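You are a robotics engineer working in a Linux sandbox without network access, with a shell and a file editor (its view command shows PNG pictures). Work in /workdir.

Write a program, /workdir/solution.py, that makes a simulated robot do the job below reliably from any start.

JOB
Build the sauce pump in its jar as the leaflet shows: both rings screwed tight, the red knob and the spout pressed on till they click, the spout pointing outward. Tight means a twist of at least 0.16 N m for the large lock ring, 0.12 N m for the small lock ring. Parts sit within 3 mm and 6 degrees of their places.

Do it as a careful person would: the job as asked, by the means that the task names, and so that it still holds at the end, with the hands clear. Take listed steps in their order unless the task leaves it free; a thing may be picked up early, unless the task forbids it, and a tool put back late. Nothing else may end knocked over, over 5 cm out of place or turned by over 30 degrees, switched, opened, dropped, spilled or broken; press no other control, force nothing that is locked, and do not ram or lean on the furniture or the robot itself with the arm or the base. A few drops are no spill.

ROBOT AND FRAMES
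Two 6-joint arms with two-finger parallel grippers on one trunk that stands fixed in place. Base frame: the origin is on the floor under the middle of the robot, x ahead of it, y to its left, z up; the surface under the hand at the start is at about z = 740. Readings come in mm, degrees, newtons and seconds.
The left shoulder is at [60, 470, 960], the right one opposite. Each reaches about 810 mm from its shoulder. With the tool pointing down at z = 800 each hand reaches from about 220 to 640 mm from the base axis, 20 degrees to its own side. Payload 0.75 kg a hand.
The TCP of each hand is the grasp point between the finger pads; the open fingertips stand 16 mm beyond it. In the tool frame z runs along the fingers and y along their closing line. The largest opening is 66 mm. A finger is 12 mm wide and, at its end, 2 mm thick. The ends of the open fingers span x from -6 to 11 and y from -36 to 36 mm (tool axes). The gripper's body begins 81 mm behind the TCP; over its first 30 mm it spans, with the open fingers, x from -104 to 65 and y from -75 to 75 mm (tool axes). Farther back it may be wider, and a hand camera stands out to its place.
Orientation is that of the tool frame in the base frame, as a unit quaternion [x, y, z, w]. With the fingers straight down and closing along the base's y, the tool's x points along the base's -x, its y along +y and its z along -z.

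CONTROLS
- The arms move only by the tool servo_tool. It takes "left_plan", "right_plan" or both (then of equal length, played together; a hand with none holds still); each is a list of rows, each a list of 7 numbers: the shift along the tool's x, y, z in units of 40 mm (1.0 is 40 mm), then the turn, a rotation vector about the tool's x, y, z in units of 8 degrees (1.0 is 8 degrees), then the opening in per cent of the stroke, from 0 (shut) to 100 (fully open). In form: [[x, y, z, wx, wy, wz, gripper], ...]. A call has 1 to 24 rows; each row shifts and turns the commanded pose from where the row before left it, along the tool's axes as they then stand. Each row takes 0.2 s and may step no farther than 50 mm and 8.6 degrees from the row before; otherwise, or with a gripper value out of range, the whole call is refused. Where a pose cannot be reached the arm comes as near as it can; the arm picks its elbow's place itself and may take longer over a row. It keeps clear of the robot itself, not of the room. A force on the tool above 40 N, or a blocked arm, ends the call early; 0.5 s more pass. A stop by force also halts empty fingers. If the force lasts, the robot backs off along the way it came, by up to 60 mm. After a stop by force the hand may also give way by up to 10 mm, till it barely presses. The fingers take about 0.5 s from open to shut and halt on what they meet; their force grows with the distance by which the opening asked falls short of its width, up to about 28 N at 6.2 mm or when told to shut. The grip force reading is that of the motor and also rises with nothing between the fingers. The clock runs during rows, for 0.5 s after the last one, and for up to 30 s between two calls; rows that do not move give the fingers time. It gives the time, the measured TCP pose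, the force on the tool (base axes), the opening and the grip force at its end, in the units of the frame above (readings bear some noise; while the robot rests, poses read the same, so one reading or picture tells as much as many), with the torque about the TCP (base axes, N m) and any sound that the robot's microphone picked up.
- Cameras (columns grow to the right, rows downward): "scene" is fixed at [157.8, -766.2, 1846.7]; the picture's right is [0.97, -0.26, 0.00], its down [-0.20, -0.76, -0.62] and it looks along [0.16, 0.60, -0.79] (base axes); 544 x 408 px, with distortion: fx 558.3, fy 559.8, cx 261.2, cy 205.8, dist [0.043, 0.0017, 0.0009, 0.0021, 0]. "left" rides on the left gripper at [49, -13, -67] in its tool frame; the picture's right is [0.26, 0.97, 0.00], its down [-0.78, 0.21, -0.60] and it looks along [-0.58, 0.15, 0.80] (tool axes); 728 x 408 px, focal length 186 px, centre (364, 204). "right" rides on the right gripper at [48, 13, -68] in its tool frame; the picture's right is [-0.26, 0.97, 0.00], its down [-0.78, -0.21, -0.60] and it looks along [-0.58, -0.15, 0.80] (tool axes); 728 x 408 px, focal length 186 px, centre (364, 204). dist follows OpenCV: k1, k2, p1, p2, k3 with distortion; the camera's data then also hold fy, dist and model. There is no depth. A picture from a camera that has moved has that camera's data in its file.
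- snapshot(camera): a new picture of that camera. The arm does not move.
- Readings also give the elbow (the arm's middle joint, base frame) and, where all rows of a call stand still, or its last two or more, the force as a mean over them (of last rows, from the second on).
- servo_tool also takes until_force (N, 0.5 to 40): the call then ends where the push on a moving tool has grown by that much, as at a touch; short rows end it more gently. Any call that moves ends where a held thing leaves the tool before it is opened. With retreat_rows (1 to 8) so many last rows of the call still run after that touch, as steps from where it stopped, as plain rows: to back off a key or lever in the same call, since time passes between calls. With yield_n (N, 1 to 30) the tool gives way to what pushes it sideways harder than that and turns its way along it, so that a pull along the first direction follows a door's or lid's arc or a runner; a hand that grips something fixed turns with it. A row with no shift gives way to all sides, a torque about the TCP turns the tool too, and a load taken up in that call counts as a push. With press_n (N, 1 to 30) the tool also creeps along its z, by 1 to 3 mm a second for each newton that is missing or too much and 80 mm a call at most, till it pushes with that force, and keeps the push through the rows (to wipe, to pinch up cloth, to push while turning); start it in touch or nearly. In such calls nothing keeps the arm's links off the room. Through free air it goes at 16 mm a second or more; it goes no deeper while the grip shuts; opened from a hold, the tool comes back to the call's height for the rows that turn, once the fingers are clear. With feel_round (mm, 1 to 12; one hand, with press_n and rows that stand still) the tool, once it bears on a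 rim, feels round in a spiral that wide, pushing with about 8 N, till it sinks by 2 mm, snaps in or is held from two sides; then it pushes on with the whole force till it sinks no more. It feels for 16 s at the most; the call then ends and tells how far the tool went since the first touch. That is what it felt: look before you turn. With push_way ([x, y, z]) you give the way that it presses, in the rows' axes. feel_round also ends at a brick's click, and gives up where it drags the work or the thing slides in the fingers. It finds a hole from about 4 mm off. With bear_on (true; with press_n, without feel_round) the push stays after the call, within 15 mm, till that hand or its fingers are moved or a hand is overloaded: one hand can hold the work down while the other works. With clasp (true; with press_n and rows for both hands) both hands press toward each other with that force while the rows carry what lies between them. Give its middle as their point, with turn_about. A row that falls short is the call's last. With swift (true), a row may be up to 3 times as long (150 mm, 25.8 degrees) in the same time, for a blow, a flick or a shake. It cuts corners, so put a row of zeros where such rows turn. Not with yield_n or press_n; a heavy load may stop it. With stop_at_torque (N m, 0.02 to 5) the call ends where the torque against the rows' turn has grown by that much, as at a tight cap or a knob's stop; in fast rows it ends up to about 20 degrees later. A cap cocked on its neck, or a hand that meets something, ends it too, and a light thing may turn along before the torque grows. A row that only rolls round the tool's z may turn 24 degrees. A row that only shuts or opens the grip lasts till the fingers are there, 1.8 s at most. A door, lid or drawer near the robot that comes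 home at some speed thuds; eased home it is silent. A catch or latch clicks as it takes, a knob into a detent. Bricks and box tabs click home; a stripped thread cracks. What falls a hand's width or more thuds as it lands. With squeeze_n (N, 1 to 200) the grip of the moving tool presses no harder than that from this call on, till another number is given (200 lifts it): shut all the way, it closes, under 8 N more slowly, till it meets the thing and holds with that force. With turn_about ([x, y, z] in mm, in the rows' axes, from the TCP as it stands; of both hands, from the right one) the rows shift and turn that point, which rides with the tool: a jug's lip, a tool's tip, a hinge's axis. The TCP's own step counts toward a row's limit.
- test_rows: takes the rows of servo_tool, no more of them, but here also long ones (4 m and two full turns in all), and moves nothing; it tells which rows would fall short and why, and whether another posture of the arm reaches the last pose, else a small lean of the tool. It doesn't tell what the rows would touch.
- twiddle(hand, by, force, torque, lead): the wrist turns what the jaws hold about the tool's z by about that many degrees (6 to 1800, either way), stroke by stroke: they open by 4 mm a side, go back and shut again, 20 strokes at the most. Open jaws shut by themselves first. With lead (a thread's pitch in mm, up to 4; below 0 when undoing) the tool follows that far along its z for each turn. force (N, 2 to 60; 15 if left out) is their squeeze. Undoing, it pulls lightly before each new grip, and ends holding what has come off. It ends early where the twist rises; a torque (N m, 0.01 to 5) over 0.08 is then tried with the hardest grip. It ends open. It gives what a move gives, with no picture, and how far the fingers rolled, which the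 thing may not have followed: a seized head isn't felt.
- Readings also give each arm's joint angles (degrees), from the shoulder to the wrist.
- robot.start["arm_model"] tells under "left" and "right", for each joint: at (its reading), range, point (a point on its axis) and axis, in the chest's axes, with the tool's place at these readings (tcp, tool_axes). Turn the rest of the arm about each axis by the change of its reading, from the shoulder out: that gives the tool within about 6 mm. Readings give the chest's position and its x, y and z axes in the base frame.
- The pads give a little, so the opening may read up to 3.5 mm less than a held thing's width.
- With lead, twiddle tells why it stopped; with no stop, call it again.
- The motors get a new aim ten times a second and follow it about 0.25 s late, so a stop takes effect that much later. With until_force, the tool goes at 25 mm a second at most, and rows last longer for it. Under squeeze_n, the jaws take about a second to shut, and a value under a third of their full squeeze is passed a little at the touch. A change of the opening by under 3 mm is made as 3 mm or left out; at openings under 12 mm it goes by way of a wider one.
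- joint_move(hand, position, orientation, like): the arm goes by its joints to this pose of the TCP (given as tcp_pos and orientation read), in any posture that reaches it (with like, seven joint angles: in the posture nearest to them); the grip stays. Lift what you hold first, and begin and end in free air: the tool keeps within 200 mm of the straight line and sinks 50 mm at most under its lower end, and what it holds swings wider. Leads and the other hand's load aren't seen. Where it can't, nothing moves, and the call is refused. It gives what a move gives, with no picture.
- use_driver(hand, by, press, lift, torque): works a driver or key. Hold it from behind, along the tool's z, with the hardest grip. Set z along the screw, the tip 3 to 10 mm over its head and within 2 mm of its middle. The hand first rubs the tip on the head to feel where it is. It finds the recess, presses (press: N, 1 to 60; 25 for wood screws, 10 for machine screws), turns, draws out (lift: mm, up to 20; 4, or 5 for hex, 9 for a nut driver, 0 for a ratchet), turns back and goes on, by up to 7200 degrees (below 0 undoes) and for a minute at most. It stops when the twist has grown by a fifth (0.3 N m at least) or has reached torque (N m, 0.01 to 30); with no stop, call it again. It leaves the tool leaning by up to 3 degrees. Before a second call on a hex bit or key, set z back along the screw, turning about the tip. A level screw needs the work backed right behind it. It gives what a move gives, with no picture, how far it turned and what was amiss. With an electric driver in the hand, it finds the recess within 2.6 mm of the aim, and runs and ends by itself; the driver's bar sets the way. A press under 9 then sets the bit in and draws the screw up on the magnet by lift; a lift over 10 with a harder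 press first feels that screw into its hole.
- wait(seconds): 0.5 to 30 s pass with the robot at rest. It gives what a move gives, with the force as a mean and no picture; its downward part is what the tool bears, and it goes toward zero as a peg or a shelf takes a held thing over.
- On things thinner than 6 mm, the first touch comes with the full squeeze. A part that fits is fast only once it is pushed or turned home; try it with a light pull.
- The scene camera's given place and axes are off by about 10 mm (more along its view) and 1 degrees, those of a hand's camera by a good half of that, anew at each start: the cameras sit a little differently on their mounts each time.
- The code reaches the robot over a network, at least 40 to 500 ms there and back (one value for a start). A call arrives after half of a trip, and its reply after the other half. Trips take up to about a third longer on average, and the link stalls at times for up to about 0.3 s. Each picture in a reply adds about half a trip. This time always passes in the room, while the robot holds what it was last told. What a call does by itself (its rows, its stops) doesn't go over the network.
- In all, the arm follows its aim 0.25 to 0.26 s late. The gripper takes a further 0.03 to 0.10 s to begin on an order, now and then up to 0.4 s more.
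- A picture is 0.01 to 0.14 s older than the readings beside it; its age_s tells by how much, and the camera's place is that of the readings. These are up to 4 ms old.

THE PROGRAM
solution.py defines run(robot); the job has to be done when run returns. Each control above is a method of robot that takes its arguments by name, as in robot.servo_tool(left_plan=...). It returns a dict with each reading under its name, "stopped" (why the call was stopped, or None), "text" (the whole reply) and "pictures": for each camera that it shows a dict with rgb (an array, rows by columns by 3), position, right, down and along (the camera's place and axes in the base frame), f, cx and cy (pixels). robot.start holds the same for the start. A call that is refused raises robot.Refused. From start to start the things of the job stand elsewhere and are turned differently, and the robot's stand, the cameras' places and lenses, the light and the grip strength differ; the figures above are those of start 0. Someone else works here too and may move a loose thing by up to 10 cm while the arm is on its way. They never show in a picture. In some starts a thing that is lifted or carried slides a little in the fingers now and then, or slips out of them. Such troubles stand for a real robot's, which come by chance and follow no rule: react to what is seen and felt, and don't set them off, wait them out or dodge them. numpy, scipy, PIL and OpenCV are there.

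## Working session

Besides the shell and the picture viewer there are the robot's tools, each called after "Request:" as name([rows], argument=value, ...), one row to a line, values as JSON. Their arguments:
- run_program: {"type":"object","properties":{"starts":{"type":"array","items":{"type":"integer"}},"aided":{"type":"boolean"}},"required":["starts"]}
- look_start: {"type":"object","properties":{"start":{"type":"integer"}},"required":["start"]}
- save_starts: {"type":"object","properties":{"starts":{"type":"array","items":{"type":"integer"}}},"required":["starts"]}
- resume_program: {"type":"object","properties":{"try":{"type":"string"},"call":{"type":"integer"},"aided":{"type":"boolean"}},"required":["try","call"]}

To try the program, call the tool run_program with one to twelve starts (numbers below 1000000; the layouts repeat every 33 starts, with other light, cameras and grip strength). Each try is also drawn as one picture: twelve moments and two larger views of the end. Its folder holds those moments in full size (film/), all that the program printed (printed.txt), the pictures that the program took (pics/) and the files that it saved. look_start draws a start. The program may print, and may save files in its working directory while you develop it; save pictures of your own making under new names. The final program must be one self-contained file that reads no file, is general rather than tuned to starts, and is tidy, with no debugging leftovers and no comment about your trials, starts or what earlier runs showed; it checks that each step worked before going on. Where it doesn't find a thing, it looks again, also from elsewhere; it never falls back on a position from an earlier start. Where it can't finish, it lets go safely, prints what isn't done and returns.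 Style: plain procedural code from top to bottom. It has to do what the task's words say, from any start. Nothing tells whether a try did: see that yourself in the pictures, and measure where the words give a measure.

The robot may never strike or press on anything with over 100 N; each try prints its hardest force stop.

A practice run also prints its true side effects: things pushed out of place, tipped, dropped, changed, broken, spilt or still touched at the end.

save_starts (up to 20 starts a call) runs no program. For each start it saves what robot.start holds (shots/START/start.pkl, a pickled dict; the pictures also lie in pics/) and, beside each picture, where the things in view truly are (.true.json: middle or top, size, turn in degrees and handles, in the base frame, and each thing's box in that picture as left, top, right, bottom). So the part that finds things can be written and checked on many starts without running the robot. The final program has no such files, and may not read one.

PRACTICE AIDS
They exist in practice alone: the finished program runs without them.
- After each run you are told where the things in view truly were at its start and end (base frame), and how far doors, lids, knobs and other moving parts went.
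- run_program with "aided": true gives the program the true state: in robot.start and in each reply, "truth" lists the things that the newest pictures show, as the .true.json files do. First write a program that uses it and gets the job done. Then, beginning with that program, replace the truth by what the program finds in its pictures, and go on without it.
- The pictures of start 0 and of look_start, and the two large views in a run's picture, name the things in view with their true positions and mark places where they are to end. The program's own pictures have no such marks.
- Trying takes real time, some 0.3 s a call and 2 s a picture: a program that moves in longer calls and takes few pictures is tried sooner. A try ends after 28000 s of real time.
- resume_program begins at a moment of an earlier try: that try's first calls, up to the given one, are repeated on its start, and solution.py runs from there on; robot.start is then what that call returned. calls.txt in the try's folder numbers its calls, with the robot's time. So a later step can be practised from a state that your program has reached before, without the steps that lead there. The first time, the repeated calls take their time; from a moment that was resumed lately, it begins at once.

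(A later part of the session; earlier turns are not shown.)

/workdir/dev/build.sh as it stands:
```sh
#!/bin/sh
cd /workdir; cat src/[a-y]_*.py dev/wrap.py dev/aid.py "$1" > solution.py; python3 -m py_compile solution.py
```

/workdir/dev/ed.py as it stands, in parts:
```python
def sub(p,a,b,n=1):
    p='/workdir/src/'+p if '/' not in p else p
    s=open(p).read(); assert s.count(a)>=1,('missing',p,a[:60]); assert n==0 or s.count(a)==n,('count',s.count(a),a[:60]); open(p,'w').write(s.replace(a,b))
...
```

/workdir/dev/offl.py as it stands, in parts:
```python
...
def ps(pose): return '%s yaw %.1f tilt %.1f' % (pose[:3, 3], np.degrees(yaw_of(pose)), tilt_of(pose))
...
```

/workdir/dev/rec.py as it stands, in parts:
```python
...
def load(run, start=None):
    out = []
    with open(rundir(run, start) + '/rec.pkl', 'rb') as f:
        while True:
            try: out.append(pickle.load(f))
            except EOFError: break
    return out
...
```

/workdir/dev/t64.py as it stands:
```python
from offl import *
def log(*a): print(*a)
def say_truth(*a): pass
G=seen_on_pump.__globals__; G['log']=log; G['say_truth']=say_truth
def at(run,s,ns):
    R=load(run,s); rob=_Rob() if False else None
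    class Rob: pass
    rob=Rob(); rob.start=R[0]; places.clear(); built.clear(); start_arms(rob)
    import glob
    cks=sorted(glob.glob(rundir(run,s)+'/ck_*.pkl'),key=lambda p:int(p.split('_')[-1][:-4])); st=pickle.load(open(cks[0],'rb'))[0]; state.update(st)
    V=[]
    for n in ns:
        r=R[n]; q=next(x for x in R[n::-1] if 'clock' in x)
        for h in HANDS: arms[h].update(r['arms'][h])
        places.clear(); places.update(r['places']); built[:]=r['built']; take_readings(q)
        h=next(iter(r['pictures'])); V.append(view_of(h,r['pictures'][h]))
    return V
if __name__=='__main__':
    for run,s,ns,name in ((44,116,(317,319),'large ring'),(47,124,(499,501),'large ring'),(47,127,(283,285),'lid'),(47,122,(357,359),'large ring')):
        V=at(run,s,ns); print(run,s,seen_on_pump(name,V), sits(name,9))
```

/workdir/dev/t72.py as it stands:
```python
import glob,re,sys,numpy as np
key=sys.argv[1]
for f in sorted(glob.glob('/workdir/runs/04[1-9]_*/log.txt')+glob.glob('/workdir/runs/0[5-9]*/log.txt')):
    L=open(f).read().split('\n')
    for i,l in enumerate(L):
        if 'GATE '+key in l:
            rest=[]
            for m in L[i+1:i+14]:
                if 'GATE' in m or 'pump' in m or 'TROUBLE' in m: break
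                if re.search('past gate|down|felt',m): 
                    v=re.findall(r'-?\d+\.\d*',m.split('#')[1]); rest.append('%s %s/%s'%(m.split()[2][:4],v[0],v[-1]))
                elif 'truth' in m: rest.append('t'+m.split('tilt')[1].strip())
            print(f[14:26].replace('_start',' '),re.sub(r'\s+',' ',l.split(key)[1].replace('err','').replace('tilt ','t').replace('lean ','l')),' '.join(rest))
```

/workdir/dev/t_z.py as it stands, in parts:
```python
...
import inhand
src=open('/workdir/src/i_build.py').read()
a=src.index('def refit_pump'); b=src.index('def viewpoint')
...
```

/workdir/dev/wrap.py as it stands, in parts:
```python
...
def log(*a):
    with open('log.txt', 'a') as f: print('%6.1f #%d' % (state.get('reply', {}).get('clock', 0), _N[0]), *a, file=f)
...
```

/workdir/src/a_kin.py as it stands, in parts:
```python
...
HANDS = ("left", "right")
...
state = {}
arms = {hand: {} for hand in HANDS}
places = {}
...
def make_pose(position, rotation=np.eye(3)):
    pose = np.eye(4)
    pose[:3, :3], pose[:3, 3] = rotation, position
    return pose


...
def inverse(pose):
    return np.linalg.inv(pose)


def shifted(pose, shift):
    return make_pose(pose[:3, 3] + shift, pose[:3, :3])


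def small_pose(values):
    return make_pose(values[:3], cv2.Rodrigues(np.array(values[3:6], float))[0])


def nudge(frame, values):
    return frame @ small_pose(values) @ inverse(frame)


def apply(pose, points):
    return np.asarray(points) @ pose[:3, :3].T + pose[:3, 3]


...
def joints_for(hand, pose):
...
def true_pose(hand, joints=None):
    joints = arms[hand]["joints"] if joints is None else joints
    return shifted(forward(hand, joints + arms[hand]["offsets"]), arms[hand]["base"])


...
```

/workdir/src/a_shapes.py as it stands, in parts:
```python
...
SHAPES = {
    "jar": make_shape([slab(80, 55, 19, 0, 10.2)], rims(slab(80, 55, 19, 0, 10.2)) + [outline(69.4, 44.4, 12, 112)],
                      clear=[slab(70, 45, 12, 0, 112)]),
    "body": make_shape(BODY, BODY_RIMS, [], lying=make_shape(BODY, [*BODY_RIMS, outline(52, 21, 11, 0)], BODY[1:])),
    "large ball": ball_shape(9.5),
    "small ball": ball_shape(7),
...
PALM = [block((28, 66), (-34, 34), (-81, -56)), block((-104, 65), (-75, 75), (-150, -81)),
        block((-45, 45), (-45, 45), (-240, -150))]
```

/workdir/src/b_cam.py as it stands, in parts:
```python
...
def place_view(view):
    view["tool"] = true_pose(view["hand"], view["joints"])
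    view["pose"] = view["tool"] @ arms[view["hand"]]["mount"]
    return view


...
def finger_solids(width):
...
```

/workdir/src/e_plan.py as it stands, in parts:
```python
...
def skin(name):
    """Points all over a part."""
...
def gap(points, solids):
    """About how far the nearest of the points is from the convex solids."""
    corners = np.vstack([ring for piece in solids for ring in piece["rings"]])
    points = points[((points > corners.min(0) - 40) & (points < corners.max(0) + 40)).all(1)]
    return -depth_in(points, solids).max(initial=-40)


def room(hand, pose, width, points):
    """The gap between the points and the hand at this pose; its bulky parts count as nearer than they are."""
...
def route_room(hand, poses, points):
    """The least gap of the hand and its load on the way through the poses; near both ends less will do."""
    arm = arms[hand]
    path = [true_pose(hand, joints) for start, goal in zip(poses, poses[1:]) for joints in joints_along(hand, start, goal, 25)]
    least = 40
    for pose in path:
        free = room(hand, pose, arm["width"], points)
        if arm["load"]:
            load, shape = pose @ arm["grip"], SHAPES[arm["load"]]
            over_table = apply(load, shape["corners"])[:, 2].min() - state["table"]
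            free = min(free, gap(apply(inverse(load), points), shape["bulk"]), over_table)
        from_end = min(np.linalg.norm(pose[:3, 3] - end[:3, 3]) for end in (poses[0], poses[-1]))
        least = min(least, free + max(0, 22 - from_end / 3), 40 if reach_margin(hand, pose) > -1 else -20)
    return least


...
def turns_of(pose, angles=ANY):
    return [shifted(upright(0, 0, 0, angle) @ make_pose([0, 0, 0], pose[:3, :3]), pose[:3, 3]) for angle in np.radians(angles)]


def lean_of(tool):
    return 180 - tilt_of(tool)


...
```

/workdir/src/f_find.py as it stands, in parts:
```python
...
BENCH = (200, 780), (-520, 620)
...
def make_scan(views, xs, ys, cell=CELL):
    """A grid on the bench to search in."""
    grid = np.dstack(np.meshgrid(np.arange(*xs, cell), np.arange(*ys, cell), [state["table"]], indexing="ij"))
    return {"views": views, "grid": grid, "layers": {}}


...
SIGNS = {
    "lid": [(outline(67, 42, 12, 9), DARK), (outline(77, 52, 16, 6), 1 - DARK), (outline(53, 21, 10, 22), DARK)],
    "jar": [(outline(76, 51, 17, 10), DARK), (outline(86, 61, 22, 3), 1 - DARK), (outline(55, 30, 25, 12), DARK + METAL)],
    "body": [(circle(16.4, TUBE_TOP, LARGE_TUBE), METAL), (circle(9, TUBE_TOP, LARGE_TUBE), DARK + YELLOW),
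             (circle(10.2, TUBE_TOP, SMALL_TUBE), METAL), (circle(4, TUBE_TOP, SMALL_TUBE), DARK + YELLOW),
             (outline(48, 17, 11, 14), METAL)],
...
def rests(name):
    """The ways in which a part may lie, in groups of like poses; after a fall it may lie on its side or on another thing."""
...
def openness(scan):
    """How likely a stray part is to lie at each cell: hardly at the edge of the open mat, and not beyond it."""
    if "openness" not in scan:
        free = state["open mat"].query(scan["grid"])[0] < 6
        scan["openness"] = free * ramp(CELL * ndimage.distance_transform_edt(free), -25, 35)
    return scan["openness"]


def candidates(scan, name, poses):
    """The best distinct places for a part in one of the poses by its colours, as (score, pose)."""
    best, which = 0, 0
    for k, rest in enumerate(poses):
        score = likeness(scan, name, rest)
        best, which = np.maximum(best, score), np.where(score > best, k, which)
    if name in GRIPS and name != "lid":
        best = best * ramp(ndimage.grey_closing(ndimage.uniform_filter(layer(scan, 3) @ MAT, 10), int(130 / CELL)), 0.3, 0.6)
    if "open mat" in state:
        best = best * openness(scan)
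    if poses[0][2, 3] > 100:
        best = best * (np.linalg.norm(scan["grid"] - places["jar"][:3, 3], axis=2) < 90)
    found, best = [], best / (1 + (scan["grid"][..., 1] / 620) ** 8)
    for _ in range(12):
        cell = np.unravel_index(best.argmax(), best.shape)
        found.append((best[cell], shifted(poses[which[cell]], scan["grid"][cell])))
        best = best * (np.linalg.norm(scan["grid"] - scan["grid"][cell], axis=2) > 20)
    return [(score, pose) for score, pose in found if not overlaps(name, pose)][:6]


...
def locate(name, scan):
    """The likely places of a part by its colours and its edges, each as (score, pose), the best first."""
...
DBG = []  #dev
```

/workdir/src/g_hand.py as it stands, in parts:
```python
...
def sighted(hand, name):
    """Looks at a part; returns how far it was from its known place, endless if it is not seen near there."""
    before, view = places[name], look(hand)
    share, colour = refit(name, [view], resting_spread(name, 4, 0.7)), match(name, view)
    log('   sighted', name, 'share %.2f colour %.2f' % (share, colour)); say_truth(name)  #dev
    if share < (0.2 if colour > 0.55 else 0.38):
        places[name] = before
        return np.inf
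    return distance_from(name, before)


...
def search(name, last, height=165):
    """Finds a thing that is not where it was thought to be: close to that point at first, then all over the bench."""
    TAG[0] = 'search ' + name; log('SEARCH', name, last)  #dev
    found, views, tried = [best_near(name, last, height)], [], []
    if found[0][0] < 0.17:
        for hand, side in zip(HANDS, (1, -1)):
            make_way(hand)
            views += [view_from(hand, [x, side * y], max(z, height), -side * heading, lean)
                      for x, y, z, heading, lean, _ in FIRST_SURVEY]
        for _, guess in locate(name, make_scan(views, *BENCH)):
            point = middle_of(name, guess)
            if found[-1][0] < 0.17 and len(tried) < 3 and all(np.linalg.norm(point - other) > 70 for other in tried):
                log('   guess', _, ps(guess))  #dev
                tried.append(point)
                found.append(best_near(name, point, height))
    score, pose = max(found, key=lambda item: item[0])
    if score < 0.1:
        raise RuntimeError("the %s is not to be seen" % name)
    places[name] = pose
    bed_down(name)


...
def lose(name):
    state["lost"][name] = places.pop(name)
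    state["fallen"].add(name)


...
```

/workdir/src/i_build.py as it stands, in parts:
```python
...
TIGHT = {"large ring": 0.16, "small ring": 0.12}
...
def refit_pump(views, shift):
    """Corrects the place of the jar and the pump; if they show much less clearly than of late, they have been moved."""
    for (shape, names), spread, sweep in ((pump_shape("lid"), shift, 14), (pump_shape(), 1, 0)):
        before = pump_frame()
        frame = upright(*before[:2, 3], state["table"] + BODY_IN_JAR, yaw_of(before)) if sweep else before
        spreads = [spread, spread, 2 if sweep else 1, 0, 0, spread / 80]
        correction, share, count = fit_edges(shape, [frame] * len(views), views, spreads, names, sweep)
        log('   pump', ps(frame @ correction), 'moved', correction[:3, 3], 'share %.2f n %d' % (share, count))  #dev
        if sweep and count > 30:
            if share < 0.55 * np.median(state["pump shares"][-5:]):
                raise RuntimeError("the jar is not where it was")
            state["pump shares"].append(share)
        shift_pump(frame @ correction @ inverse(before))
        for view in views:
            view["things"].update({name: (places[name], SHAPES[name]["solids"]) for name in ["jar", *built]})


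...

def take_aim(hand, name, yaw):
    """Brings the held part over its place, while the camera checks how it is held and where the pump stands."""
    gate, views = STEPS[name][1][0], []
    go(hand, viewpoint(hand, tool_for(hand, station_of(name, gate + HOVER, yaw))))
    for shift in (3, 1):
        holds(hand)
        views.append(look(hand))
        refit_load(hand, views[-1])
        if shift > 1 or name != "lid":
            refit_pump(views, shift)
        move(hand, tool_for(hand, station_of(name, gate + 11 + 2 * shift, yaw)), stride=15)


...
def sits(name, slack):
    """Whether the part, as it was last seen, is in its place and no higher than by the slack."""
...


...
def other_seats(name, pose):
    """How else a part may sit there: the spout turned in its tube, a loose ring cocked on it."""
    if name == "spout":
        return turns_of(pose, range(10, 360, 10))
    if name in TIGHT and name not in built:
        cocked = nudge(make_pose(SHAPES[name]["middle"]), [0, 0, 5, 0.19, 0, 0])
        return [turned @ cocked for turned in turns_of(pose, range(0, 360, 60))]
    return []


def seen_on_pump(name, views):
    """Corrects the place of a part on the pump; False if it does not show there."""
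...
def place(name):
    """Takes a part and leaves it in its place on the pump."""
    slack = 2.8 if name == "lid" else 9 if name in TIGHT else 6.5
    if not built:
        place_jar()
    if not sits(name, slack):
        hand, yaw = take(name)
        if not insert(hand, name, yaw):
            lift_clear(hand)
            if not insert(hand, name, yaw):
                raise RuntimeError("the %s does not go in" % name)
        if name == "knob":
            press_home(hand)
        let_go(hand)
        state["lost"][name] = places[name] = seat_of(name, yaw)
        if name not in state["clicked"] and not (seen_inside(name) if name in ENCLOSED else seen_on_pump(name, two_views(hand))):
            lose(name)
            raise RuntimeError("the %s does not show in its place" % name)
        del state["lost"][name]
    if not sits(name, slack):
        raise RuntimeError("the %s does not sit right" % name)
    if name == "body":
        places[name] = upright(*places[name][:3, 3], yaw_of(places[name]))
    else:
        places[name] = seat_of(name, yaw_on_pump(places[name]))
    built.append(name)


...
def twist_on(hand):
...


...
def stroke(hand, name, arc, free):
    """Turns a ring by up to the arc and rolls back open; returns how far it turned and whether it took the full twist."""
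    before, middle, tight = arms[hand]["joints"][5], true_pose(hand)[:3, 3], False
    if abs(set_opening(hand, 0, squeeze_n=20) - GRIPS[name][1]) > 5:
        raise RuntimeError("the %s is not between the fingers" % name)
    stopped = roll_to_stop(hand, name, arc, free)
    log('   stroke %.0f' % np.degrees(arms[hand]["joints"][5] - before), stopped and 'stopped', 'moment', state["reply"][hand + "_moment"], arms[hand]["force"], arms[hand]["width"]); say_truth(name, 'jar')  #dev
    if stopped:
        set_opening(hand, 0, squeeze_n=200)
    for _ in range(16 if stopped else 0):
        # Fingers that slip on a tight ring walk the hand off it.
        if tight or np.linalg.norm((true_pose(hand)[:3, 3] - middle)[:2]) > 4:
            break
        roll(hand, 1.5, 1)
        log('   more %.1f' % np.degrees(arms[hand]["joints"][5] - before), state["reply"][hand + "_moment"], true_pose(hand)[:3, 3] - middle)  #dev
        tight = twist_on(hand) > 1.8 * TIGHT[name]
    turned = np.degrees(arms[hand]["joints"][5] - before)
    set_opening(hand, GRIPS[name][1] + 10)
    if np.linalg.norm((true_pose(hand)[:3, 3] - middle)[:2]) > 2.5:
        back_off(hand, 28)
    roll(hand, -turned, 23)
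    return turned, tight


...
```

```bash
cd /workdir/dev; cat > t75.py <<'E'
from t64 import *
R=load(54,238); at(54,238,[255]); h='left'
r=R[256]; rows=np.array(r['call'][1]['left_plan']); P=R[255]['arms'][h]['command']
pts=apply(places['rod'],skin('rod'))
print(len(rows),arms[h]['width'],arms[h]['opening'])
for row in rows:
    Q=P@small_pose([*(row[:3]*40),*np.radians(row[3:6]*8)])
    for s in (0.5,1):
        M=P@small_pose([*(row[:3]*40*s),*np.radians(row[3:6]*8*s)])
        T=true_pose(h,joints_for(h,M)-arms[h]['lag']); loc=apply(inverse(T),pts)
        print(T[:3,3],'lean %.0f'%lean_of(T),'fingers %.1f %.1f palm %.1f'%(gap(loc,finger_solids(20)),gap(loc,finger_solids(66)),gap(loc,PALM)))
    P=Q
E
python3 t75.py | head -24
```

```text
14 19.7 19.7
[ 372.3    21.99 1000.94] lean 2 fingers 33.5 33.5 palm 40.0
[375.5   29.49 997.69] lean 4 fingers 30.3 30.3 palm 40.0
[379.51  36.69 989.51] lean 5 fingers 22.7 22.7 palm 40.0
[383.51  43.87 981.33] lean 7 fingers 20.8 15.5 palm 40.0
[387.56  51.03 973.19] lean 8 fingers 23.8 8.7 palm 40.0
[391.59  58.2  965.05] lean 10 fingers 26.6 9.8 palm 40.0
[395.66  65.35 956.93] lean 11 fingers 29.1 15.7 palm 40.0
[399.71  72.51 948.81] lean 13 fingers 31.4 22.9 palm 40.0
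[403.79  79.66 940.72] lean 15 fingers 34.5 30.4 palm 40.0
[407.86  86.81 932.61] lean 16 fingers 38.7 38.7 palm 40.0
[411.96  93.97 924.54] lean 18 fingers 40.0 40.0 palm 40.0
[416.04 101.12 916.44] lean 19 fingers 40.0 40.0 palm 40.0
[420.14 108.29 908.39] lean 21 fingers 40.0 40.0 palm 40.0
[424.23 115.45 900.31] lean 23 fingers 40.0 40.0 palm 40.0
[427.54 123.17 886.35] lean 24 fingers 40.0 40.0 palm 40.0
[430.83 130.87 872.38] lean 25 fingers 40.0 40.0 palm 40.0
[434.75 138.1  864.41] lean 27 fingers 40.0 40.0 palm 40.0
[438.65 145.33 856.42] lean 28 fingers 40.0 40.0 palm 40.0
[442.57 152.55 848.46] lean 30 fingers 40.0 40.0 palm 40.0
[446.46 159.76 840.48] lean 32 fingers 40.0 40.0 palm 40.0
[450.37 166.98 832.53] lean 33 fingers 40.0 40.0 palm 40.0
[454.26 174.16 824.56] lean 35 fingers 40.0 40.0 palm 40.0
[457.65 181.27 816.72] lean 36 fingers 40.0 40.0 palm 40.0
```

```bash
cd /workdir/dev; cat > _e.py <<'E'
from ed import *
sub('e_plan.py','''        free = room(hand, pose, arm["width"], points)
        if arm["load"]:''','''        free = room(hand, pose, max(arm["width"], arm["opening"]), points)
        if arm["load"]:''')
sub('i_build.py','''if share < 0.55 * np.median(state["pump shares"][-5:]):''','''if share < min(0.55 * np.median(state["pump shares"][-5:]), 0.24):''')
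sub('i_build.py','''    for _ in range(16 if stopped else 0):''','''    for count in range(16 if stopped else 0):''')
sub('i_build.py','''twist_on(hand) > 1.8 * TIGHT[name]''','''twist_on(hand) > TIGHT[name] + max(0.15 - 0.01 * count, 0.095)''')
sub('i_build.py','''9 if name in TIGHT else 6.5''','''12 if name in TIGHT else 6.5''')
sub('i_build.py','''        cocked = nudge(make_pose(SHAPES[name]["middle"]), [0, 0, 5, 0.19, 0, 0])
        return [turned @ cocked for turned in turns_of(pose, range(0, 360, 60))]''',
'''        cocked = [nudge(make_pose(SHAPES[name]["middle"]), [0, 0, 26 * tilt, tilt, 0, 0]) for tilt in (0.17, 0.26)]
        return [turned @ lean for turned in turns_of(pose, range(0, 360, 45)) for lean in cocked]''')
sub('i_build.py','''    take_aim(hand, name, yaw)
    tip =''','''    take_aim(hand, name, yaw)
    # The large ring catches sooner on the camera's side, so it is aimed a little short.
    arms[hand]["grip"] = shifted(arms[hand]["grip"], [-0.9 * (name == "large ring"), 0, 0])
    tip =''')
sub('g_hand.py','''    if share < (0.2 if colour > 0.55 else 0.38):''','''    if share < (0.2 if colour > 0.55 or before[2, 3] > state["table"] + 100 else 0.38):''')
sub('g_hand.py','''    if score < 0.1:
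        raise''','''    if score < 0.1:
        if name in places and name != "jar":
            lose(name)
        raise''')
E
python3 _e.py; cat > t76.py <<'E'
from t64 import *
G['log']=lambda *a: 'SEAT' in a[0] and print(*a)
for run,s,ns,name in ((54,249,(330,332),'large ring'),(44,116,(317,319),'large ring'),(47,124,(499,501),'large ring'),(47,122,(357,359),'large ring')):
    V=at(run,s,ns); print(run,s,seen_on_pump(name,V), sits(name,12))
E
python3 t76.py; grep -n "sits(" ../src/*.py | cut -c1-170
```

```text
   SEAT large ring 9.6 tilt 15.3 share 0.40 yaw 120.0
54 249 True True
   SEAT large ring 4.2 tilt 9.4 share 0.33 yaw -75.0
44 116 True True
   SEAT large ring 5.9 tilt 10.3 share 0.30 yaw -90.0
47 124 True True
   SEAT large ring 1.0 tilt 0.6 share 0.37 yaw 45.0
47 122 True True
../src/i_build.py:69:    return [*built, *(name for name in loose if sits(name, 12))]
../src/i_build.py:193:def sits(name, slack):
../src/i_build.py:283:    if not sits(name, slack):
../src/i_build.py:297:    if not sits(name, slack):
../src/i_build.py:380:    down = seen_on_pump(name, two_views(hand)) and sits(name, 4.7)
../src/i_build.py:502:        if (seen_inside(name) if name in ENCLOSED else seen_on_pump(name, views_round(middle_of(name), 165))) and sits(name, 12):
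```

```bash
cd /workdir; dev/build.sh dev/e18.py; rm -rf runs/053_*/pics
```

```text
(no output)
```

Request:
run_program(starts=[247,251,253,244,257,258], aided=true)

```text
start 247: the program ran to its end; ended at 1017 s after 628 calls; force stops 0; side effects: none; picture: runs/055_start247/film.png
truly, at the start (base frame, mm): pump jar middle [469.0, -87.0, 796.0], turned -87.0 degrees; pump body middle [313.0, 53.0, 806.0], turned 105.0 degrees; large valve ball middle [607.0, -191.0, 749.0], turned -150.0 degrees; small valve ball middle [563.0, -178.0, 747.0], turned -113.0 degrees; pump spring middle [357.0, 292.0, 762.0], turned 18.0 degrees; piston rod middle [425.0, 272.0, 798.0], turned 86.0 degrees; pump lid middle [414.0, 86.0, 751.0], turned -93.0 degrees; guide bush middle [384.0, 203.0, 751.0], turned 81.0 degrees; portion collar middle [363.0, -78.0, 745.0], turned -142.0 degrees; portion collar middle [634.0, -97.0, 745.0], turned 105.0 degrees; large lock ring middle [434.0, -225.0, 754.0], turned 172.0 degrees; small lock ring middle [663.0, -277.0, 747.0], turned 101.0 degrees; plunger knob middle [534.0, 100.0, 751.0], turned -57.0 degrees; pump spout middle [346.0, -322.0, 751.0], turned 179.0 degrees; drying block middle [555.0, -270.0, 750.0], turned -90.0 degrees; end knob middle [390.0, 380.0, 750.0], turned 90.0 degrees
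truly, at the end (base frame, mm): pump jar middle [314.0, 15.0, 796.0], turned -86.0 degrees; pump body middle [314.0, 15.0, 822.0], turned -87.0 degrees; piston rod middle [312.0, 45.0, 896.0], turned 60.0 degrees; pump lid middle [314.0, 15.0, 857.0], turned -86.0 degrees; guide bush middle [312.0, 45.0, 892.0], turned 68.0 degrees; portion collar middle [312.0, 45.0, 909.0], turned -51.0 degrees; portion collar middle [312.0, 45.0, 920.0], turned 122.0 degrees; large lock ring middle [313.0, 45.0, 882.0], turned 164.0 degrees; small lock ring middle [316.0, -21.0, 876.0], turned 106.0 degrees; plunger knob middle [312.0, 45.0, 953.0], turned -68.0 degrees; pump spout middle [317.0, -52.0, 905.0], turned -88.0 degrees; end knob middle [390.0, 380.0, 750.0], turned 90.0 degrees; wooden grip middle [480.0, 360.0, 780.0], turned 90.0 degrees; heat guard middle [410.0, 470.0, 747.0], turned 90.0 degrees; knurled nut middle [345.0, 600.0, 747.0], turned 90.0 degrees; three-armed stem middle [562.0, 460.0, 812.0], turned -90.0 degrees
The pump is built.

start 251: the program ran to its end; ended at 995 s after 664 calls; force stops 0; side effects: none; picture: runs/055_start251/film.png
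truly, at the start (base frame, mm): pump jar middle [535.0, 16.0, 796.0], turned 170.0 degrees; pump body middle [586.0, 215.0, 806.0], turned -108.0 degrees; large valve ball middle [629.0, -215.0, 749.0], turned 142.0 degrees; small valve ball middle [362.0, -179.0, 747.0], turned 36.0 degrees; pump spring middle [465.0, 120.0, 762.0], turned 10.0 degrees; piston rod middle [479.0, 168.0, 798.0], turned 97.0 degrees; pump lid middle [367.0, 260.0, 751.0], turned 93.0 degrees; guide bush middle [281.0, 74.0, 751.0], turned -82.0 degrees; portion collar middle [357.0, -124.0, 745.0], turned -162.0 degrees; portion collar middle [401.0, 104.0, 745.0], turned 43.0 degrees; large lock ring middle [636.0, -107.0, 754.0], turned 140.0 degrees; small lock ring middle [483.0, -287.0, 747.0], turned -158.0 degrees; plunger knob middle [384.0, -249.0, 751.0], turned 151.0 degrees; pump spout middle [329.0, -34.0, 751.0], turned 93.0 degrees; wooden grip middle [480.0, 410.0, 780.0], turned 90.0 degrees; end knob middle [390.0, 430.0, 750.0], turned 90.0 degrees
truly, at the end (base frame, mm): pump jar middle [345.0, 44.0, 796.0], turned 170.0 degrees; pump body middle [344.0, 44.0, 822.0], turned 168.0 degrees; piston rod middle [373.0, 38.0, 896.0], turned 70.0 degrees; pump lid middle [345.0, 44.0, 857.0], turned 169.0 degrees; portion collar middle [373.0, 38.0, 909.0], turned 143.0 degrees; portion collar middle [374.0, 38.0, 920.0], turned 30.0 degrees; large lock ring middle [374.0, 38.0, 882.0], turned 147.0 degrees; small lock ring middle [309.0, 51.0, 876.0], turned -155.0 degrees; plunger knob middle [373.0, 38.0, 953.0], turned 108.0 degrees; pump spout middle [279.0, 57.0, 905.0], turned 169.0 degrees; end knob middle [390.0, 430.0, 750.0], turned 90.0 degrees;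 wooden grip middle [480.0, 410.0, 780.0], turned 90.0 degrees; heat guard middle [410.0, 520.0, 747.0], turned 90.0 degrees; three-armed stem middle [562.0, 510.0, 812.0], turned -90.0 degrees; drying block middle [555.0, -220.0, 750.0], turned -90.0 degrees
The pump is built.

start 253: the program ran to its end; ended at 984 s after 638 calls; force stops 0; side effects: none; picture: runs/055_start253/film.png
truly, at the start (base frame, mm): pump jar middle [512.0, -92.0, 796.0], turned -5.0 degrees; pump body middle [519.0, 50.0, 806.0], turned -170.0 degrees; large valve ball middle [394.0, -334.0, 749.0], turned 60.0 degrees; small valve ball middle [390.0, -131.0, 747.0], turned -14.0 degrees; pump spring middle [387.0, -24.0, 762.0], turned 114.0 degrees; piston rod middle [504.0, 130.0, 798.0], turned 76.0 degrees; pump lid middle [399.0, 111.0, 751.0], turned -92.0 degrees; guide bush middle [341.0, -163.0, 751.0], turned -55.0 degrees; portion collar middle [313.0, -267.0, 745.0], turned -161.0 degrees; portion collar middle [261.0, 228.0, 745.0], turned 137.0 degrees; large lock ring middle [289.0, -61.0, 754.0], turned -76.0 degrees; small lock ring middle [571.0, -279.0, 747.0], turned 72.0 degrees; plunger knob middle [406.0, -246.0, 751.0], turned 39.0 degrees; pump spout middle [569.0, -410.0, 751.0], turned 42.0 degrees; wooden grip middle [430.0, 360.0, 780.0], turned 90.0 degrees; end knob middle [340.0, 380.0, 750.0], turned 90.0 degrees
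truly, at the end (base frame, mm): pump jar middle [289.0, -39.0, 796.0], turned -6.0 degrees; pump body middle [288.0, -39.0, 822.0], turned 173.0 degrees; small valve ball middle [252.0, -34.0, 848.0], turned 114.0 degrees; piston rod middle [318.0, -43.0, 896.0], turned 42.0 degrees; pump lid middle [288.0, -39.0, 857.0], turned 174.0 degrees; guide bush middle [318.0, -43.0, 892.0], turned 178.0 degrees; portion collar middle [318.0, -43.0, 909.0], turned -132.0 degrees; portion collar middle [318.0, -43.0, 920.0], turned -34.0 degrees; large lock ring middle [318.0, -43.0, 882.0], turned -59.0 degrees; small lock ring middle [252.0, -35.0, 876.0], turned 81.0 degrees; plunger knob middle [318.0, -43.0, 953.0], turned 49.0 degrees; pump spout middle [221.0, -32.0, 905.0], turned 174.0 degrees; end knob middle [340.0, 380.0, 750.0], turned 90.0 degrees; wooden grip middle [430.0, 360.0, 780.0], turned 90.0 degrees; heat guard middle [360.0, 470.0, 747.0], turned 90.0 degrees; three-armed stem middle [512.0, 460.0, 812.0], turned -90.0 degrees
The pump is built.

start 244: the program ran to its end; ended at 1061 s after 656 calls; force stops 0; side effects: none; picture: runs/055_start244/film.png
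truly, at the start (base frame, mm): pump jar middle [472.0, -30.0, 796.0], turned -87.0 degrees; pump body middle [565.0, 306.0, 806.0], turned 8.0 degrees; large valve ball middle [593.0, -26.0, 749.0], turned 133.0 degrees; pump spring middle [469.0, 86.0, 762.0], turned -20.0 degrees; piston rod middle [455.0, 310.0, 798.0], turned 96.0 degrees; pump lid middle [422.0, 198.0, 751.0], turned -16.0 degrees; guide bush middle [414.0, 372.0, 751.0], turned -72.0 degrees; portion collar middle [620.0, 102.0, 745.0], turned -24.0 degrees; portion collar middle [383.0, 96.0, 745.0], turned -50.0 degrees; large lock ring middle [397.0, -165.0, 754.0], turned -13.0 degrees; small lock ring middle [394.0, -315.0, 747.0], turned 53.0 degrees; plunger knob middle [287.0, 24.0, 751.0], turned 157.0 degrees; pump spout middle [544.0, -346.0, 751.0], turned 93.0 degrees; drying block middle [555.0, -220.0, 750.0], turned -90.0 degrees
truly, at the end (base frame, mm): pump jar middle [315.0, -20.0, 796.0], turned -86.0 degrees; pump body middle [315.0, -21.0, 822.0], turned -88.0 degrees; piston rod middle [314.0, 9.0, 896.0], turned 70.0 degrees; pump lid middle [315.0, -21.0, 857.0], turned -87.0 degrees; guide bush middle [314.0, 9.0, 892.0], turned -115.0 degrees; portion collar middle [314.0, 9.0, 920.0], turned -22.0 degrees; portion collar middle [314.0, 9.0, 909.0], turned 13.0 degrees; large lock ring middle [314.0, 9.0, 882.0], turned -66.0 degrees; small lock ring middle [317.0, -57.0, 876.0], turned 102.0 degrees; plunger knob middle [314.0, 9.0, 953.0], turned -141.0 degrees; pump spout middle [318.0, -88.0, 905.0], turned -88.0 degrees; end knob middle [390.0, 430.0, 750.0], turned 90.0 degrees; wooden grip middle [480.0, 410.0, 780.0], turned 90.0 degrees; heat guard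 middle [410.0, 520.0, 747.0], turned 90.0 degrees; three-armed stem middle [562.0, 510.0, 812.0], turned -90.0 degrees; drying block middle [555.0, -220.0, 750.0], turned -90.0 degrees
The pump is built.

start 257: the program ran to its end; ended at 875 s after 591 calls; force stops 0; side effects: none; picture: runs/055_start257/film.png
truly, at the start (base frame, mm): pump jar middle [429.0, -35.0, 796.0], turned -88.0 degrees; pump body middle [530.0, 350.0, 806.0], turned 176.0 degrees; large valve ball middle [423.0, -250.0, 749.0], turned -121.0 degrees; small valve ball middle [587.0, -332.0, 747.0], turned 11.0 degrees; pump spring middle [636.0, 275.0, 762.0], turned -116.0 degrees; piston rod middle [294.0, 226.0, 798.0], turned 113.0 degrees; pump lid middle [394.0, 179.0, 751.0], turned -75.0 degrees; guide bush middle [317.0, -88.0, 751.0], turned 3.0 degrees; portion collar middle [359.0, -154.0, 745.0], turned 158.0 degrees; portion collar middle [303.0, -164.0, 745.0], turned -92.0 degrees; large lock ring middle [322.0, -14.0, 754.0], turned 107.0 degrees; small lock ring middle [318.0, -301.0, 747.0], turned 91.0 degrees; plunger knob middle [527.0, 9.0, 751.0], turned -99.0 degrees; pump spout middle [326.0, -232.0, 751.0], turned -7.0 degrees; wooden grip middle [430.0, 410.0, 780.0], turned 90.0 degrees; drying block middle [505.0, -220.0, 750.0], turned -90.0 degrees
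truly, at the end (base frame, mm): pump jar middle [271.0, -3.0, 796.0], turned -89.0 degrees; pump body middle [271.0, -3.0, 822.0], turned -90.0 degrees; piston rod middle [271.0, 26.0, 896.0], turned 71.0 degrees; pump lid middle [271.0, -3.0, 857.0], turned -89.0 degrees; guide bush middle [271.0, 26.0, 892.0], turned 93.0 degrees; portion collar middle [271.0, 27.0, 920.0], turned -126.0 degrees; portion collar middle [271.0, 27.0, 909.0], turned -150.0 degrees; large lock ring middle [271.0, 27.0, 882.0], turned 38.0 degrees; small lock ring middle [271.0, -39.0, 876.0], turned 143.0 degrees; plunger knob middle [271.0, 26.0, 953.0], turned -128.0 degrees; pump spout middle [271.0, -70.0, 905.0], turned -90.0 degrees; wooden grip middle [430.0, 410.0, 780.0], turned 90.0 degrees; drying block middle [505.0, -220.0, 750.0], turned -90.0 degrees
The pump is built.

start 258: the program ran to its end; ended at 1104 s after 635 calls; force stops 0; side effects: none; picture: runs/055_start258/film.png
truly, at the start (base frame, mm): pump jar middle [526.0, -82.0, 796.0], turned -90.0 degrees; pump body middle [636.0, 254.0, 806.0], turned -98.0 degrees; large valve ball middle [559.0, -403.0, 749.0], turned -102.0 degrees; small valve ball middle [561.0, -188.0, 747.0], turned -136.0 degrees; pump spring middle [507.0, 255.0, 762.0], turned -176.0 degrees; piston rod middle [617.0, 143.0, 798.0], turned 67.0 degrees; pump lid middle [513.0, 126.0, 751.0], turned -107.0 degrees; guide bush middle [389.0, 149.0, 751.0], turned -116.0 degrees; portion collar middle [619.0, -120.0, 745.0], turned -105.0 degrees; portion collar middle [405.0, -121.0, 745.0], turned -179.0 degrees; large lock ring middle [449.0, -219.0, 754.0], turned -98.0 degrees; small lock ring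 middle [354.0, -142.0, 747.0], turned 141.0 degrees; plunger knob middle [396.0, -71.0, 751.0], turned 167.0 degrees; pump spout middle [442.0, -357.0, 751.0], turned -130.0 degrees; drying block middle [605.0, -270.0, 750.0], turned -90.0 degrees; sauce pump leaflet middle [752.0, -196.0, 873.0], turned -89.0 degrees
truly, at the end (base frame, mm): pump jar middle [354.0, 14.0, 796.0], turned -89.0 degrees; pump body middle [354.0, 13.0, 822.0], turned -90.0 degrees; piston rod middle [355.0, 44.0, 896.0], turned 40.0 degrees; pump lid middle [354.0, 13.0, 857.0], turned -89.0 degrees; guide bush middle [354.0, 43.0, 892.0], turned 18.0 degrees; large lock ring middle [354.0, 43.0, 882.0], turned -139.0 degrees; small lock ring middle [354.0, -23.0, 876.0], turned -68.0 degrees; plunger knob middle [355.0, 44.0, 953.0], turned -19.0 degrees; pump spout middle [354.0, -54.0, 905.0], turned -90.0 degrees; end knob middle [440.0, 380.0, 750.0], turned 90.0 degrees; heat guard middle [460.0, 470.0, 747.0], turned 90.0 degrees; wooden grip middle [530.0, 360.0, 780.0], turned 90.0 degrees; knurled nut middle [395.0, 600.0, 747.0], turned 90.0 degrees; three-armed stem middle [612.0, 460.0, 812.0], turned -90.0 degrees; drying block middle [605.0, -270.0, 750.0], turned -90.0 degrees; rosette board middle [550.0, 670.0, 754.0], turned -90.0 degrees
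The pump is built.
```

```bash
cd /workdir; cat > dev/sum.sh <<'E'
#!/bin/sh
# sum.sh RUN : troubles, ring ends, felt
cd /workdir; for f in runs/$1_*/log.txt; do echo "== $f $(grep -c PICK $f) picks"; grep -E "TROUBLE|>>.*(force on|left the)|felt|SEARCH" $f | cut -c1-120; grep -B1 "total" $f | grep -E "total" | awk '{printf "total %s ", $NF}'; awk '/more /{m=$0} /total/{split(m,a,"]"); n=split(a[1],b," "); printf "twist %s ", b[n]}' $f; echo; done
E
chmod +x dev/sum.sh; dev/sum.sh 055; python3 dev/t72.py "large ring 136" | grep "^055"; cat dev/fin.py | head -30; cd dev; python3 fin.py 55 | cut -c1-250
```

```text
== runs/055_start244/log.txt 14 picks
  81.8 #48 SEARCH body [204.7  333.14 805.68]
total 1078 total 1081 twist 0.32 twist 0.23 
== runs/055_start247/log.txt 16 picks
total 1091 total 1080 twist 0.38 twist 0.22 
== runs/055_start251/log.txt 16 picks
 897.7 #588    felt 118.0 [-0.2 -0.1 -0.1]
total 1083 total 1093 twist 0.33 twist 0.31 
== runs/055_start253/log.txt 16 picks
 149.2 #72 SEARCH spring [390.03 -20.51 762.8 ]
total 1075 total 1087 twist 0.3 twist 0.26 
== runs/055_start257/log.txt 15 picks
total 1077 total 1077 twist 0.32 twist 0.25 
== runs/055_start258/log.txt 17 picks
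 787.7 #438    felt 116.4 [1.3 2.  4.4]
1006.0 #568    felt 115.8 [-1.3 -1.4  2.4]
total 1074 total 1082 twist 0.31 twist 0.27 
055 244  [-0.52 1.16 -1.3 ] t2 l10 past 129.0/0.1 down 120.5/0. t1
055 247  [ 0.09 -1.01 -0.15] t2 l11 past 128.0/-0.1 down 118.7/3.1 t0
055 251  [-1.1 -0.36 0.61] t0 l34 past 131.3/3.9 down 118.5/0.5 t1
055 253  [-1.07 -0.22 -1.2 ] t1 l12 past 126.3/0.2 down 119.5/0. t0
055 257  [-0.35 0.28 -1.16] t2 l11 past 125.7/0.4 down 119.3/9.4 t0
055 258  [-1.19 -0.55 -1.34] t0 l24 past 127.7/0.3 down 119.8/4.8 t0
"""fin.py run : the end state by the truth (aided runs)"""
from gates import *
SEAT={'pump body':(0,822),'large valve ball':(-30,779),'small valve ball':(36.3,777),'pump spring':(-30,816),'piston rod':(-30,896),'pump lid':(0,857),'guide bush':(-30,892),'large lock ring':(-30,882),'small lock ring':(36.3,876),'portion collar':(-30,909),'portion collar 2':(-30,920),'plunger knob':(-30,953),'pump spout':(67.3,905)}
for d in sorted(glob.glob('../runs/%03d_start*'%int(sys.argv[1]))):
    s=int(d.split('start')[-1]); R=load(int(sys.argv[1]),s); T=truth_dict(R,len(R))
    if not T: continue
    if 'portion collar 2' in T and T['portion collar']['centre'][2]>T['portion collar 2']['centre'][2]: T['portion collar'],T['portion collar 2']=T['portion collar 2'],T['portion collar']
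    b=T['pump body']; B=upright(*b['centre'][:2],0,np.radians(b['yaw'])); out=[]
    for n,(x,z) in SEAT.items():
        if n not in T: continue
        e=apply(inverse(B),T[n]['centre'])-[x,0,z]
        if np.linalg.norm(e)>1.9 or T[n]['tilt']>2 and 'ball' not in n: out.append('%s %s t%d'%(NAMES[n],e.round(1),T[n]['tilt']))
    print(s,'body-jar',np.subtract(b['centre'],T['pump jar']['centre'])[:2],(b['yaw']-T['pump jar']['yaw']+90)%180-90,'spout yaw',(T['pump spout']['yaw']-b['yaw']+180)%360-180 if 'pump spout' in T else None,out)
244 body-jar [ 0. -1.] -2.0 spout yaw 0.0 ['large ball [-2.   0.1  2. ] t11', 'small ball [-1.3 -0.2 71. ] t9']
247 body-jar [0. 0.] -1.0 spout yaw -1.0 ['large ball [-0.1 -0.4  2. ] t5', 'small ball [-1.3 -0.8 71. ] t20']
251 body-jar [-1.  0.] -2.0 spout yaw 1.0 ['large ball [-1.6 -0.6  2. ] t10', 'small ball [ 0.6 -0.3 71. ] t14']
253 body-jar [-1.  0.] -1.0 spout yaw 1.0 ['large ball [0.7 0.4 2. ] t9', 'small ball [ 0.  -0.6 71. ] t5']
257 body-jar [0. 0.] -1.0 spout yaw 0.0 ['large ball [1. 0. 2.] t7', 'small ball [-1.3  1.  71. ] t7']
258 body-jar [ 0. -1.] -1.0 spout yaw 0.0 ['large ball [ 1. -1.  2.] t143', 'small ball [ 0.7  0.  71. ] t16']
```

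```bash
cd /workdir; for s in 244 247 257; do grep -A200 "SCREW small" runs/055_start$s/log.txt | grep -E "more|stroke|truth small" | tail -14 | cut -c1-130; echo; done; grep -A14 "SEARCH body" runs/055_start244/log.txt | cut -c1-150 | head -8
```

```text
 797.2 #478    stroke 260 False moment [-0.11, -0.01, 0.01] [ 1.1  0.2 -2.7] 32.1
 797.2 #478       truth small ring [317.0, -57.0, 880.0] yaw -58.0 tilt 0
 809.1 #484    stroke 259 False moment [-0.03, 0.01, 0.0] [1.6 3.3 0.4] 33.0
 809.1 #484       truth small ring [316.0, -57.0, 878.0] yaw 42.0 tilt 0
 824.3 #491    stroke 260 False moment [0.26, -0.17, -0.01] [-0.5 -1.6 -4.5] 32.7
 824.3 #491       truth small ring [316.0, -57.0, 876.0] yaw 145.0 tilt 0
 834.2 #496    stroke 38 stopped moment [0.04, -0.02, -0.09] [ 0.  -1.1  0.1] 32.4
 834.2 #496       truth small ring [316.0, -56.0, 877.0] yaw 107.0 tilt 0
 836.8 #498    more 37.8 [0.21, 0.08, 0.14] [-0.49  0.99  0.89]
 837.9 #499    more 38.2 [-0.01, 0.03, 0.17] [-0.48  1.    0.92]
 839.0 #500    more 39.7 [0.02, -0.02, 0.24] [-0.48  0.99  0.8 ]
 840.1 #501    more 40.8 [0.13, -0.07, 0.24] [-0.48  1.01  0.82]
 841.3 #502    more 42.4 [0.04, -0.05, 0.23] [-0.48  1.    0.8 ]
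 848.1 #509       truth small ring [316.0, -57.0, 876.0] yaw 102.0 tilt 0

 769.0 #456       truth small ring [316.0, -21.0, 879.0] yaw -55.0 tilt 0
 782.5 #463    stroke 260 False moment [0.06, -0.02, 0.05] [1.2 3.1 0.2] 33.0
 782.5 #463       truth small ring [315.0, -22.0, 878.0] yaw 46.0 tilt 1
 796.1 #469    stroke 260 False moment [-0.1, 0.06, 0.02] [-0.7 -2.1 -0.5] 32.8
 796.1 #469       truth small ring [316.0, -21.0, 876.0] yaw 147.0 tilt 0
 807.1 #475    stroke 34 stopped moment [-0.08, 0.11, -0.03] [0.  2.3 4.3] 32.5
 807.1 #475       truth small ring [316.0, -21.0, 876.0] yaw 113.0 tilt 0
 809.7 #477    more 34.3 [-0.02, 0.14, 0.11] [-0.08  0.4   0.12]
 810.8 #478    more 35.6 [0.02, 0.04, 0.18] [-0.28  0.5   0.12]
 811.9 #479    more 37.1 [-0.15, 0.14, 0.23] [-0.28  0.49  0.12]
 813.1 #480    more 38.3 [-0.24, 0.17, 0.21] [-0.28  0.18 -0.1 ]
 814.2 #481    more 39.7 [-0.33, 0.2, 0.22] [-0.29  0.18 -0.11]
 815.4 #482    more 41.2 [-0.25, 0.17, 0.22] [-0.29  0.18 -0.11]
 822.3 #489       truth small ring [316.0, -21.0, 876.0] yaw 106.0 tilt 0

 633.1 #417       truth small ring [271.0, -38.0, 880.0] yaw -121.0 tilt 0
 643.5 #422    stroke 259 False moment [0.09, 0.03, 0.0] [-0.3 -3.2  1.1] 32.4
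 643.5 #422       truth small ring [271.0, -39.0, 880.0] yaw -22.0 tilt 0
 653.8 #427    stroke 260 False moment [-0.15, 0.06, -0.01] [ 1.2  2.9 -1.4] 33.1
 653.8 #427       truth small ring [271.0, -39.0, 879.0] yaw 79.0 tilt 0
 667.1 #433    stroke 259 False moment [-0.1, -0.04, 0.05] [ 1.4  4.3 -1.2] 32.0
 667.1 #433       truth small ring [270.0, -40.0, 876.0] yaw -178.0 tilt 0
 677.1 #438    stroke 36 stopped moment [0.1, -0.11, -0.07] [-1.1 -1.9 -1.9] 32.8
 677.1 #438       truth small ring [271.0, -39.0, 876.0] yaw 146.0 tilt 0
 679.5 #440    more 35.7 [0.13, -0.11, 0.09] [ 0.76 -0.41  0.06]
 680.5 #441    more 36.3 [-0.06, 0.16, 0.23] [ 0.56 -0.32 -0.02]
 681.5 #442    more 38.1 [0.09, -0.02, 0.25] [ 0.53 -0.3   0.09]
 682.5 #443    more 39.2 [0.17, -0.07, 0.25] [ 0.45 -0.22  0.1 ]
 688.3 #450       truth small ring [271.0, -39.0, 876.0] yaw 143.0 tilt 0

  81.8 #48 SEARCH body [204.7  333.14 805.68]
 115.5 #50    >> servo_tool None ["left hand out of reach, approached as far as the arm can: row 22 (row 22: the arm would meet the robot's body; shor
 130.9 #58    found 0.003717446534827625 [275.96 195.83 740.45] yaw 68.1 tilt 0.0
 130.9 #58       truth body [565.0, 306.0, 806.0] yaw 8.0 tilt 0
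 192.3 #95    guess 0.37709847338083174 [568.62 301.98 740.85] yaw 7.8 tilt 0.0
 209.7 #104    found 0.46129175358832736 [569.04 301.94 740.37] yaw 7.2 tilt 0.0
 209.7 #104       truth body [565.0, 306.0, 806.0] yaw 8.0 tilt 0
 209.7 #104 FOUND lid [425.93 195.05 740.67] yaw -15.9 tilt 0.0
```

```bash
cd /workdir/dev; cat > t77.py <<'E'
from t64 import *
run,s=int(sys.argv[1]),int(sys.argv[2]); name=sys.argv[3]
R=load(run,s); ns=[r['n'] for r in R[:49] if r['call'][0]=='snapshot']; fin=R[52]['arms']
V=at(run,s,ns)
for h in HANDS: arms[h].update({k:fin[h][k] for k in ('offsets','mount','base')})
for v in V: place_view(v); v['things']={}
places.clear(); state.pop('open mat',None); state['table']=740.; DBG.clear()
scan=make_scan(V,*BENCH)
for n in SIGNS:
    F=locate(n,scan); sc,p=F[0]
    if n==name:
        for d in DBG:
            if d[0]==name: print('  %.2f %.2f'%d[1:3],ps(d[3]))
        print([('%.2f'%a,ps(b)) for a,b in candidates(scan,n,rests(n)[0])]); break
    print(n,'%.2f'%sc,ps(p)); places[n]=p
    for v in V: v['things'][n]=p,SHAPES[n]['solids']
E
python3 t77.py 55 244 body; sed -n 1,14p ../runs/055_start244/log.txt | cut -c1-400
```

```text
lid 0.58 [425.93 195.05 740.67] yaw -15.9 tilt 0.0
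jar 0.28 [474.06 -31.29 741.62] yaw 92.5 tilt 0.0
  0.37 0.01 [216.32 519.78 740.  ] yaw 112.0 tilt 0.0
  0.36 0.02 [237.03 488.74 740.1 ] yaw -52.0 tilt 0.0
  0.34 0.07 [227.21 332.38 739.66] yaw -107.7 tilt 0.0
  0.34 0.03 [219.69 186.5  739.93] yaw -112.4 tilt 0.0
  0.33 0.03 [238.65 457.62 739.72] yaw 119.7 tilt 0.0
  0.32 0.07 [ 233.64 -384.31  739.65] yaw -80.4 tilt 0.0
[('0.37', '[216. 520. 740.] yaw 112.0 tilt 0.0'), ('0.36', '[236. 488. 740.] yaw -52.0 tilt 0.0'), ('0.34', '[228. 334. 740.] yaw -108.0 tilt 0.0'), ('0.34', '[216. 184. 740.] yaw -112.0 tilt 0.0'), ('0.33', '[240. 460. 740.] yaw 120.0 tilt 0.0'), ('0.32', '[ 232. -386.  740.] yaw -80.0 tilt 0.0')]
  81.8 #48 SEARCH body [204.7  333.14 805.68]
 115.5 #50    >> servo_tool None ["left hand out of reach, approached as far as the arm can: row 22 (row 22: the arm would meet the robot's body; short by 23.0 mm and 1.0 degrees)"]
 130.9 #58    found 0.003717446534827625 [275.96 195.83 740.45] yaw 68.1 tilt 0.0
 130.9 #58       truth body [565.0, 306.0, 806.0] yaw 8.0 tilt 0
 192.3 #95    guess 0.37709847338083174 [568.62 301.98 740.85] yaw 7.8 tilt 0.0
 209.7 #104    found 0.46129175358832736 [569.04 301.94 740.37] yaw 7.2 tilt 0.0
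 209.7 #104       truth body [565.0, 306.0, 806.0] yaw 8.0 tilt 0
 209.7 #104 FOUND lid [425.93 195.05 740.67] yaw -15.9 tilt 0.0
 209.7 #104       truth lid [422.0, 198.0, 751.0] yaw -16.0 tilt 0
 209.7 #104 FOUND jar [474.06 -31.29 741.62] yaw 92.5 tilt 0.0
 209.7 #104       truth jar [472.0, -30.0, 796.0] yaw -87.0 tilt 0
 209.7 #104 FOUND drying block [ 555.97 -221.71  740.74] yaw 89.6 tilt 0.0
 209.7 #104 FOUND knob [290.45  22.27 741.33] yaw 0.0 tilt 0.0
 209.7 #104       truth knob [287.0, 24.0, 751.0] yaw 157.0 tilt 0
```

```bash
cd /workdir/dev; cat > _e.py <<'E'
from ed import *
sub('f_find.py','''    if "open mat" in state:
        best = best * openness(scan)
''','''    best = best * openness(scan) if "open mat" in state else best / (1 + (225 / scan["grid"][..., 0]) ** 12)
''')
E
python3 _e.py; python3 t77.py 55 244 body | cut -c1-300; cd ..; grep -l "SEARCH" runs/04[5-9]*/log.txt runs/05*/log.txt | xargs grep -H "#4[0-9] SEARCH" | cut -c1-120; ls dev/t*.py | wc -l; grep -l find_parts dev/*.py
```

```text
lid 0.58 [425.93 195.05 740.67] yaw -15.9 tilt 0.0
jar 0.28 [474.06 -31.29 741.62] yaw 92.5 tilt 0.0
  0.32 0.10 [ 646.43 -282.19  739.91] yaw 76.7 tilt 0.0
  0.32 0.10 [ 655.27 -240.76  739.67] yaw -99.6 tilt 0.0
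  0.31 0.08 [ 638.59 -303.4   739.32] yaw -112.3 tilt 0.0
  0.28 0.16 [561.85 545.66 740.39] yaw 103.1 tilt 0.0
  0.25 0.09 [ 662.   -207.87  739.76] yaw -104.8 tilt 0.0
  0.25 0.53 [569.23 301.77 740.43] yaw 7.3 tilt 0.0
[('0.32', '[ 650. -282.  740.] yaw 76.0 tilt 0.0'), ('0.32', '[ 656. -242.  740.] yaw -100.0 tilt 0.0'), ('0.31', '[ 642. -304.  740.] yaw -112.0 tilt 0.0'), ('0.28', '[562. 544. 740.] yaw 104.0 tilt 0.0'), ('0.25', '[ 664. -212.  740.] yaw -104.0 tilt 0.0'), ('0.25', '[568. 302. 740.] yaw 8.0 tilt 
runs/045_start114/log.txt:  81.1 #48 SEARCH body [597.26 124.42 806.43]
runs/047_start124/log.txt:  68.6 #48 SEARCH body [228.4  340.25 806.09]
runs/049_start131/log.txt:  71.8 #48 SEARCH body [581.07 111.84 806.1 ]
runs/055_start244/log.txt:  81.8 #48 SEARCH body [204.7  333.14 805.68]
80
dev/prep2.py
dev/t28.py
dev/t_mem.py
```

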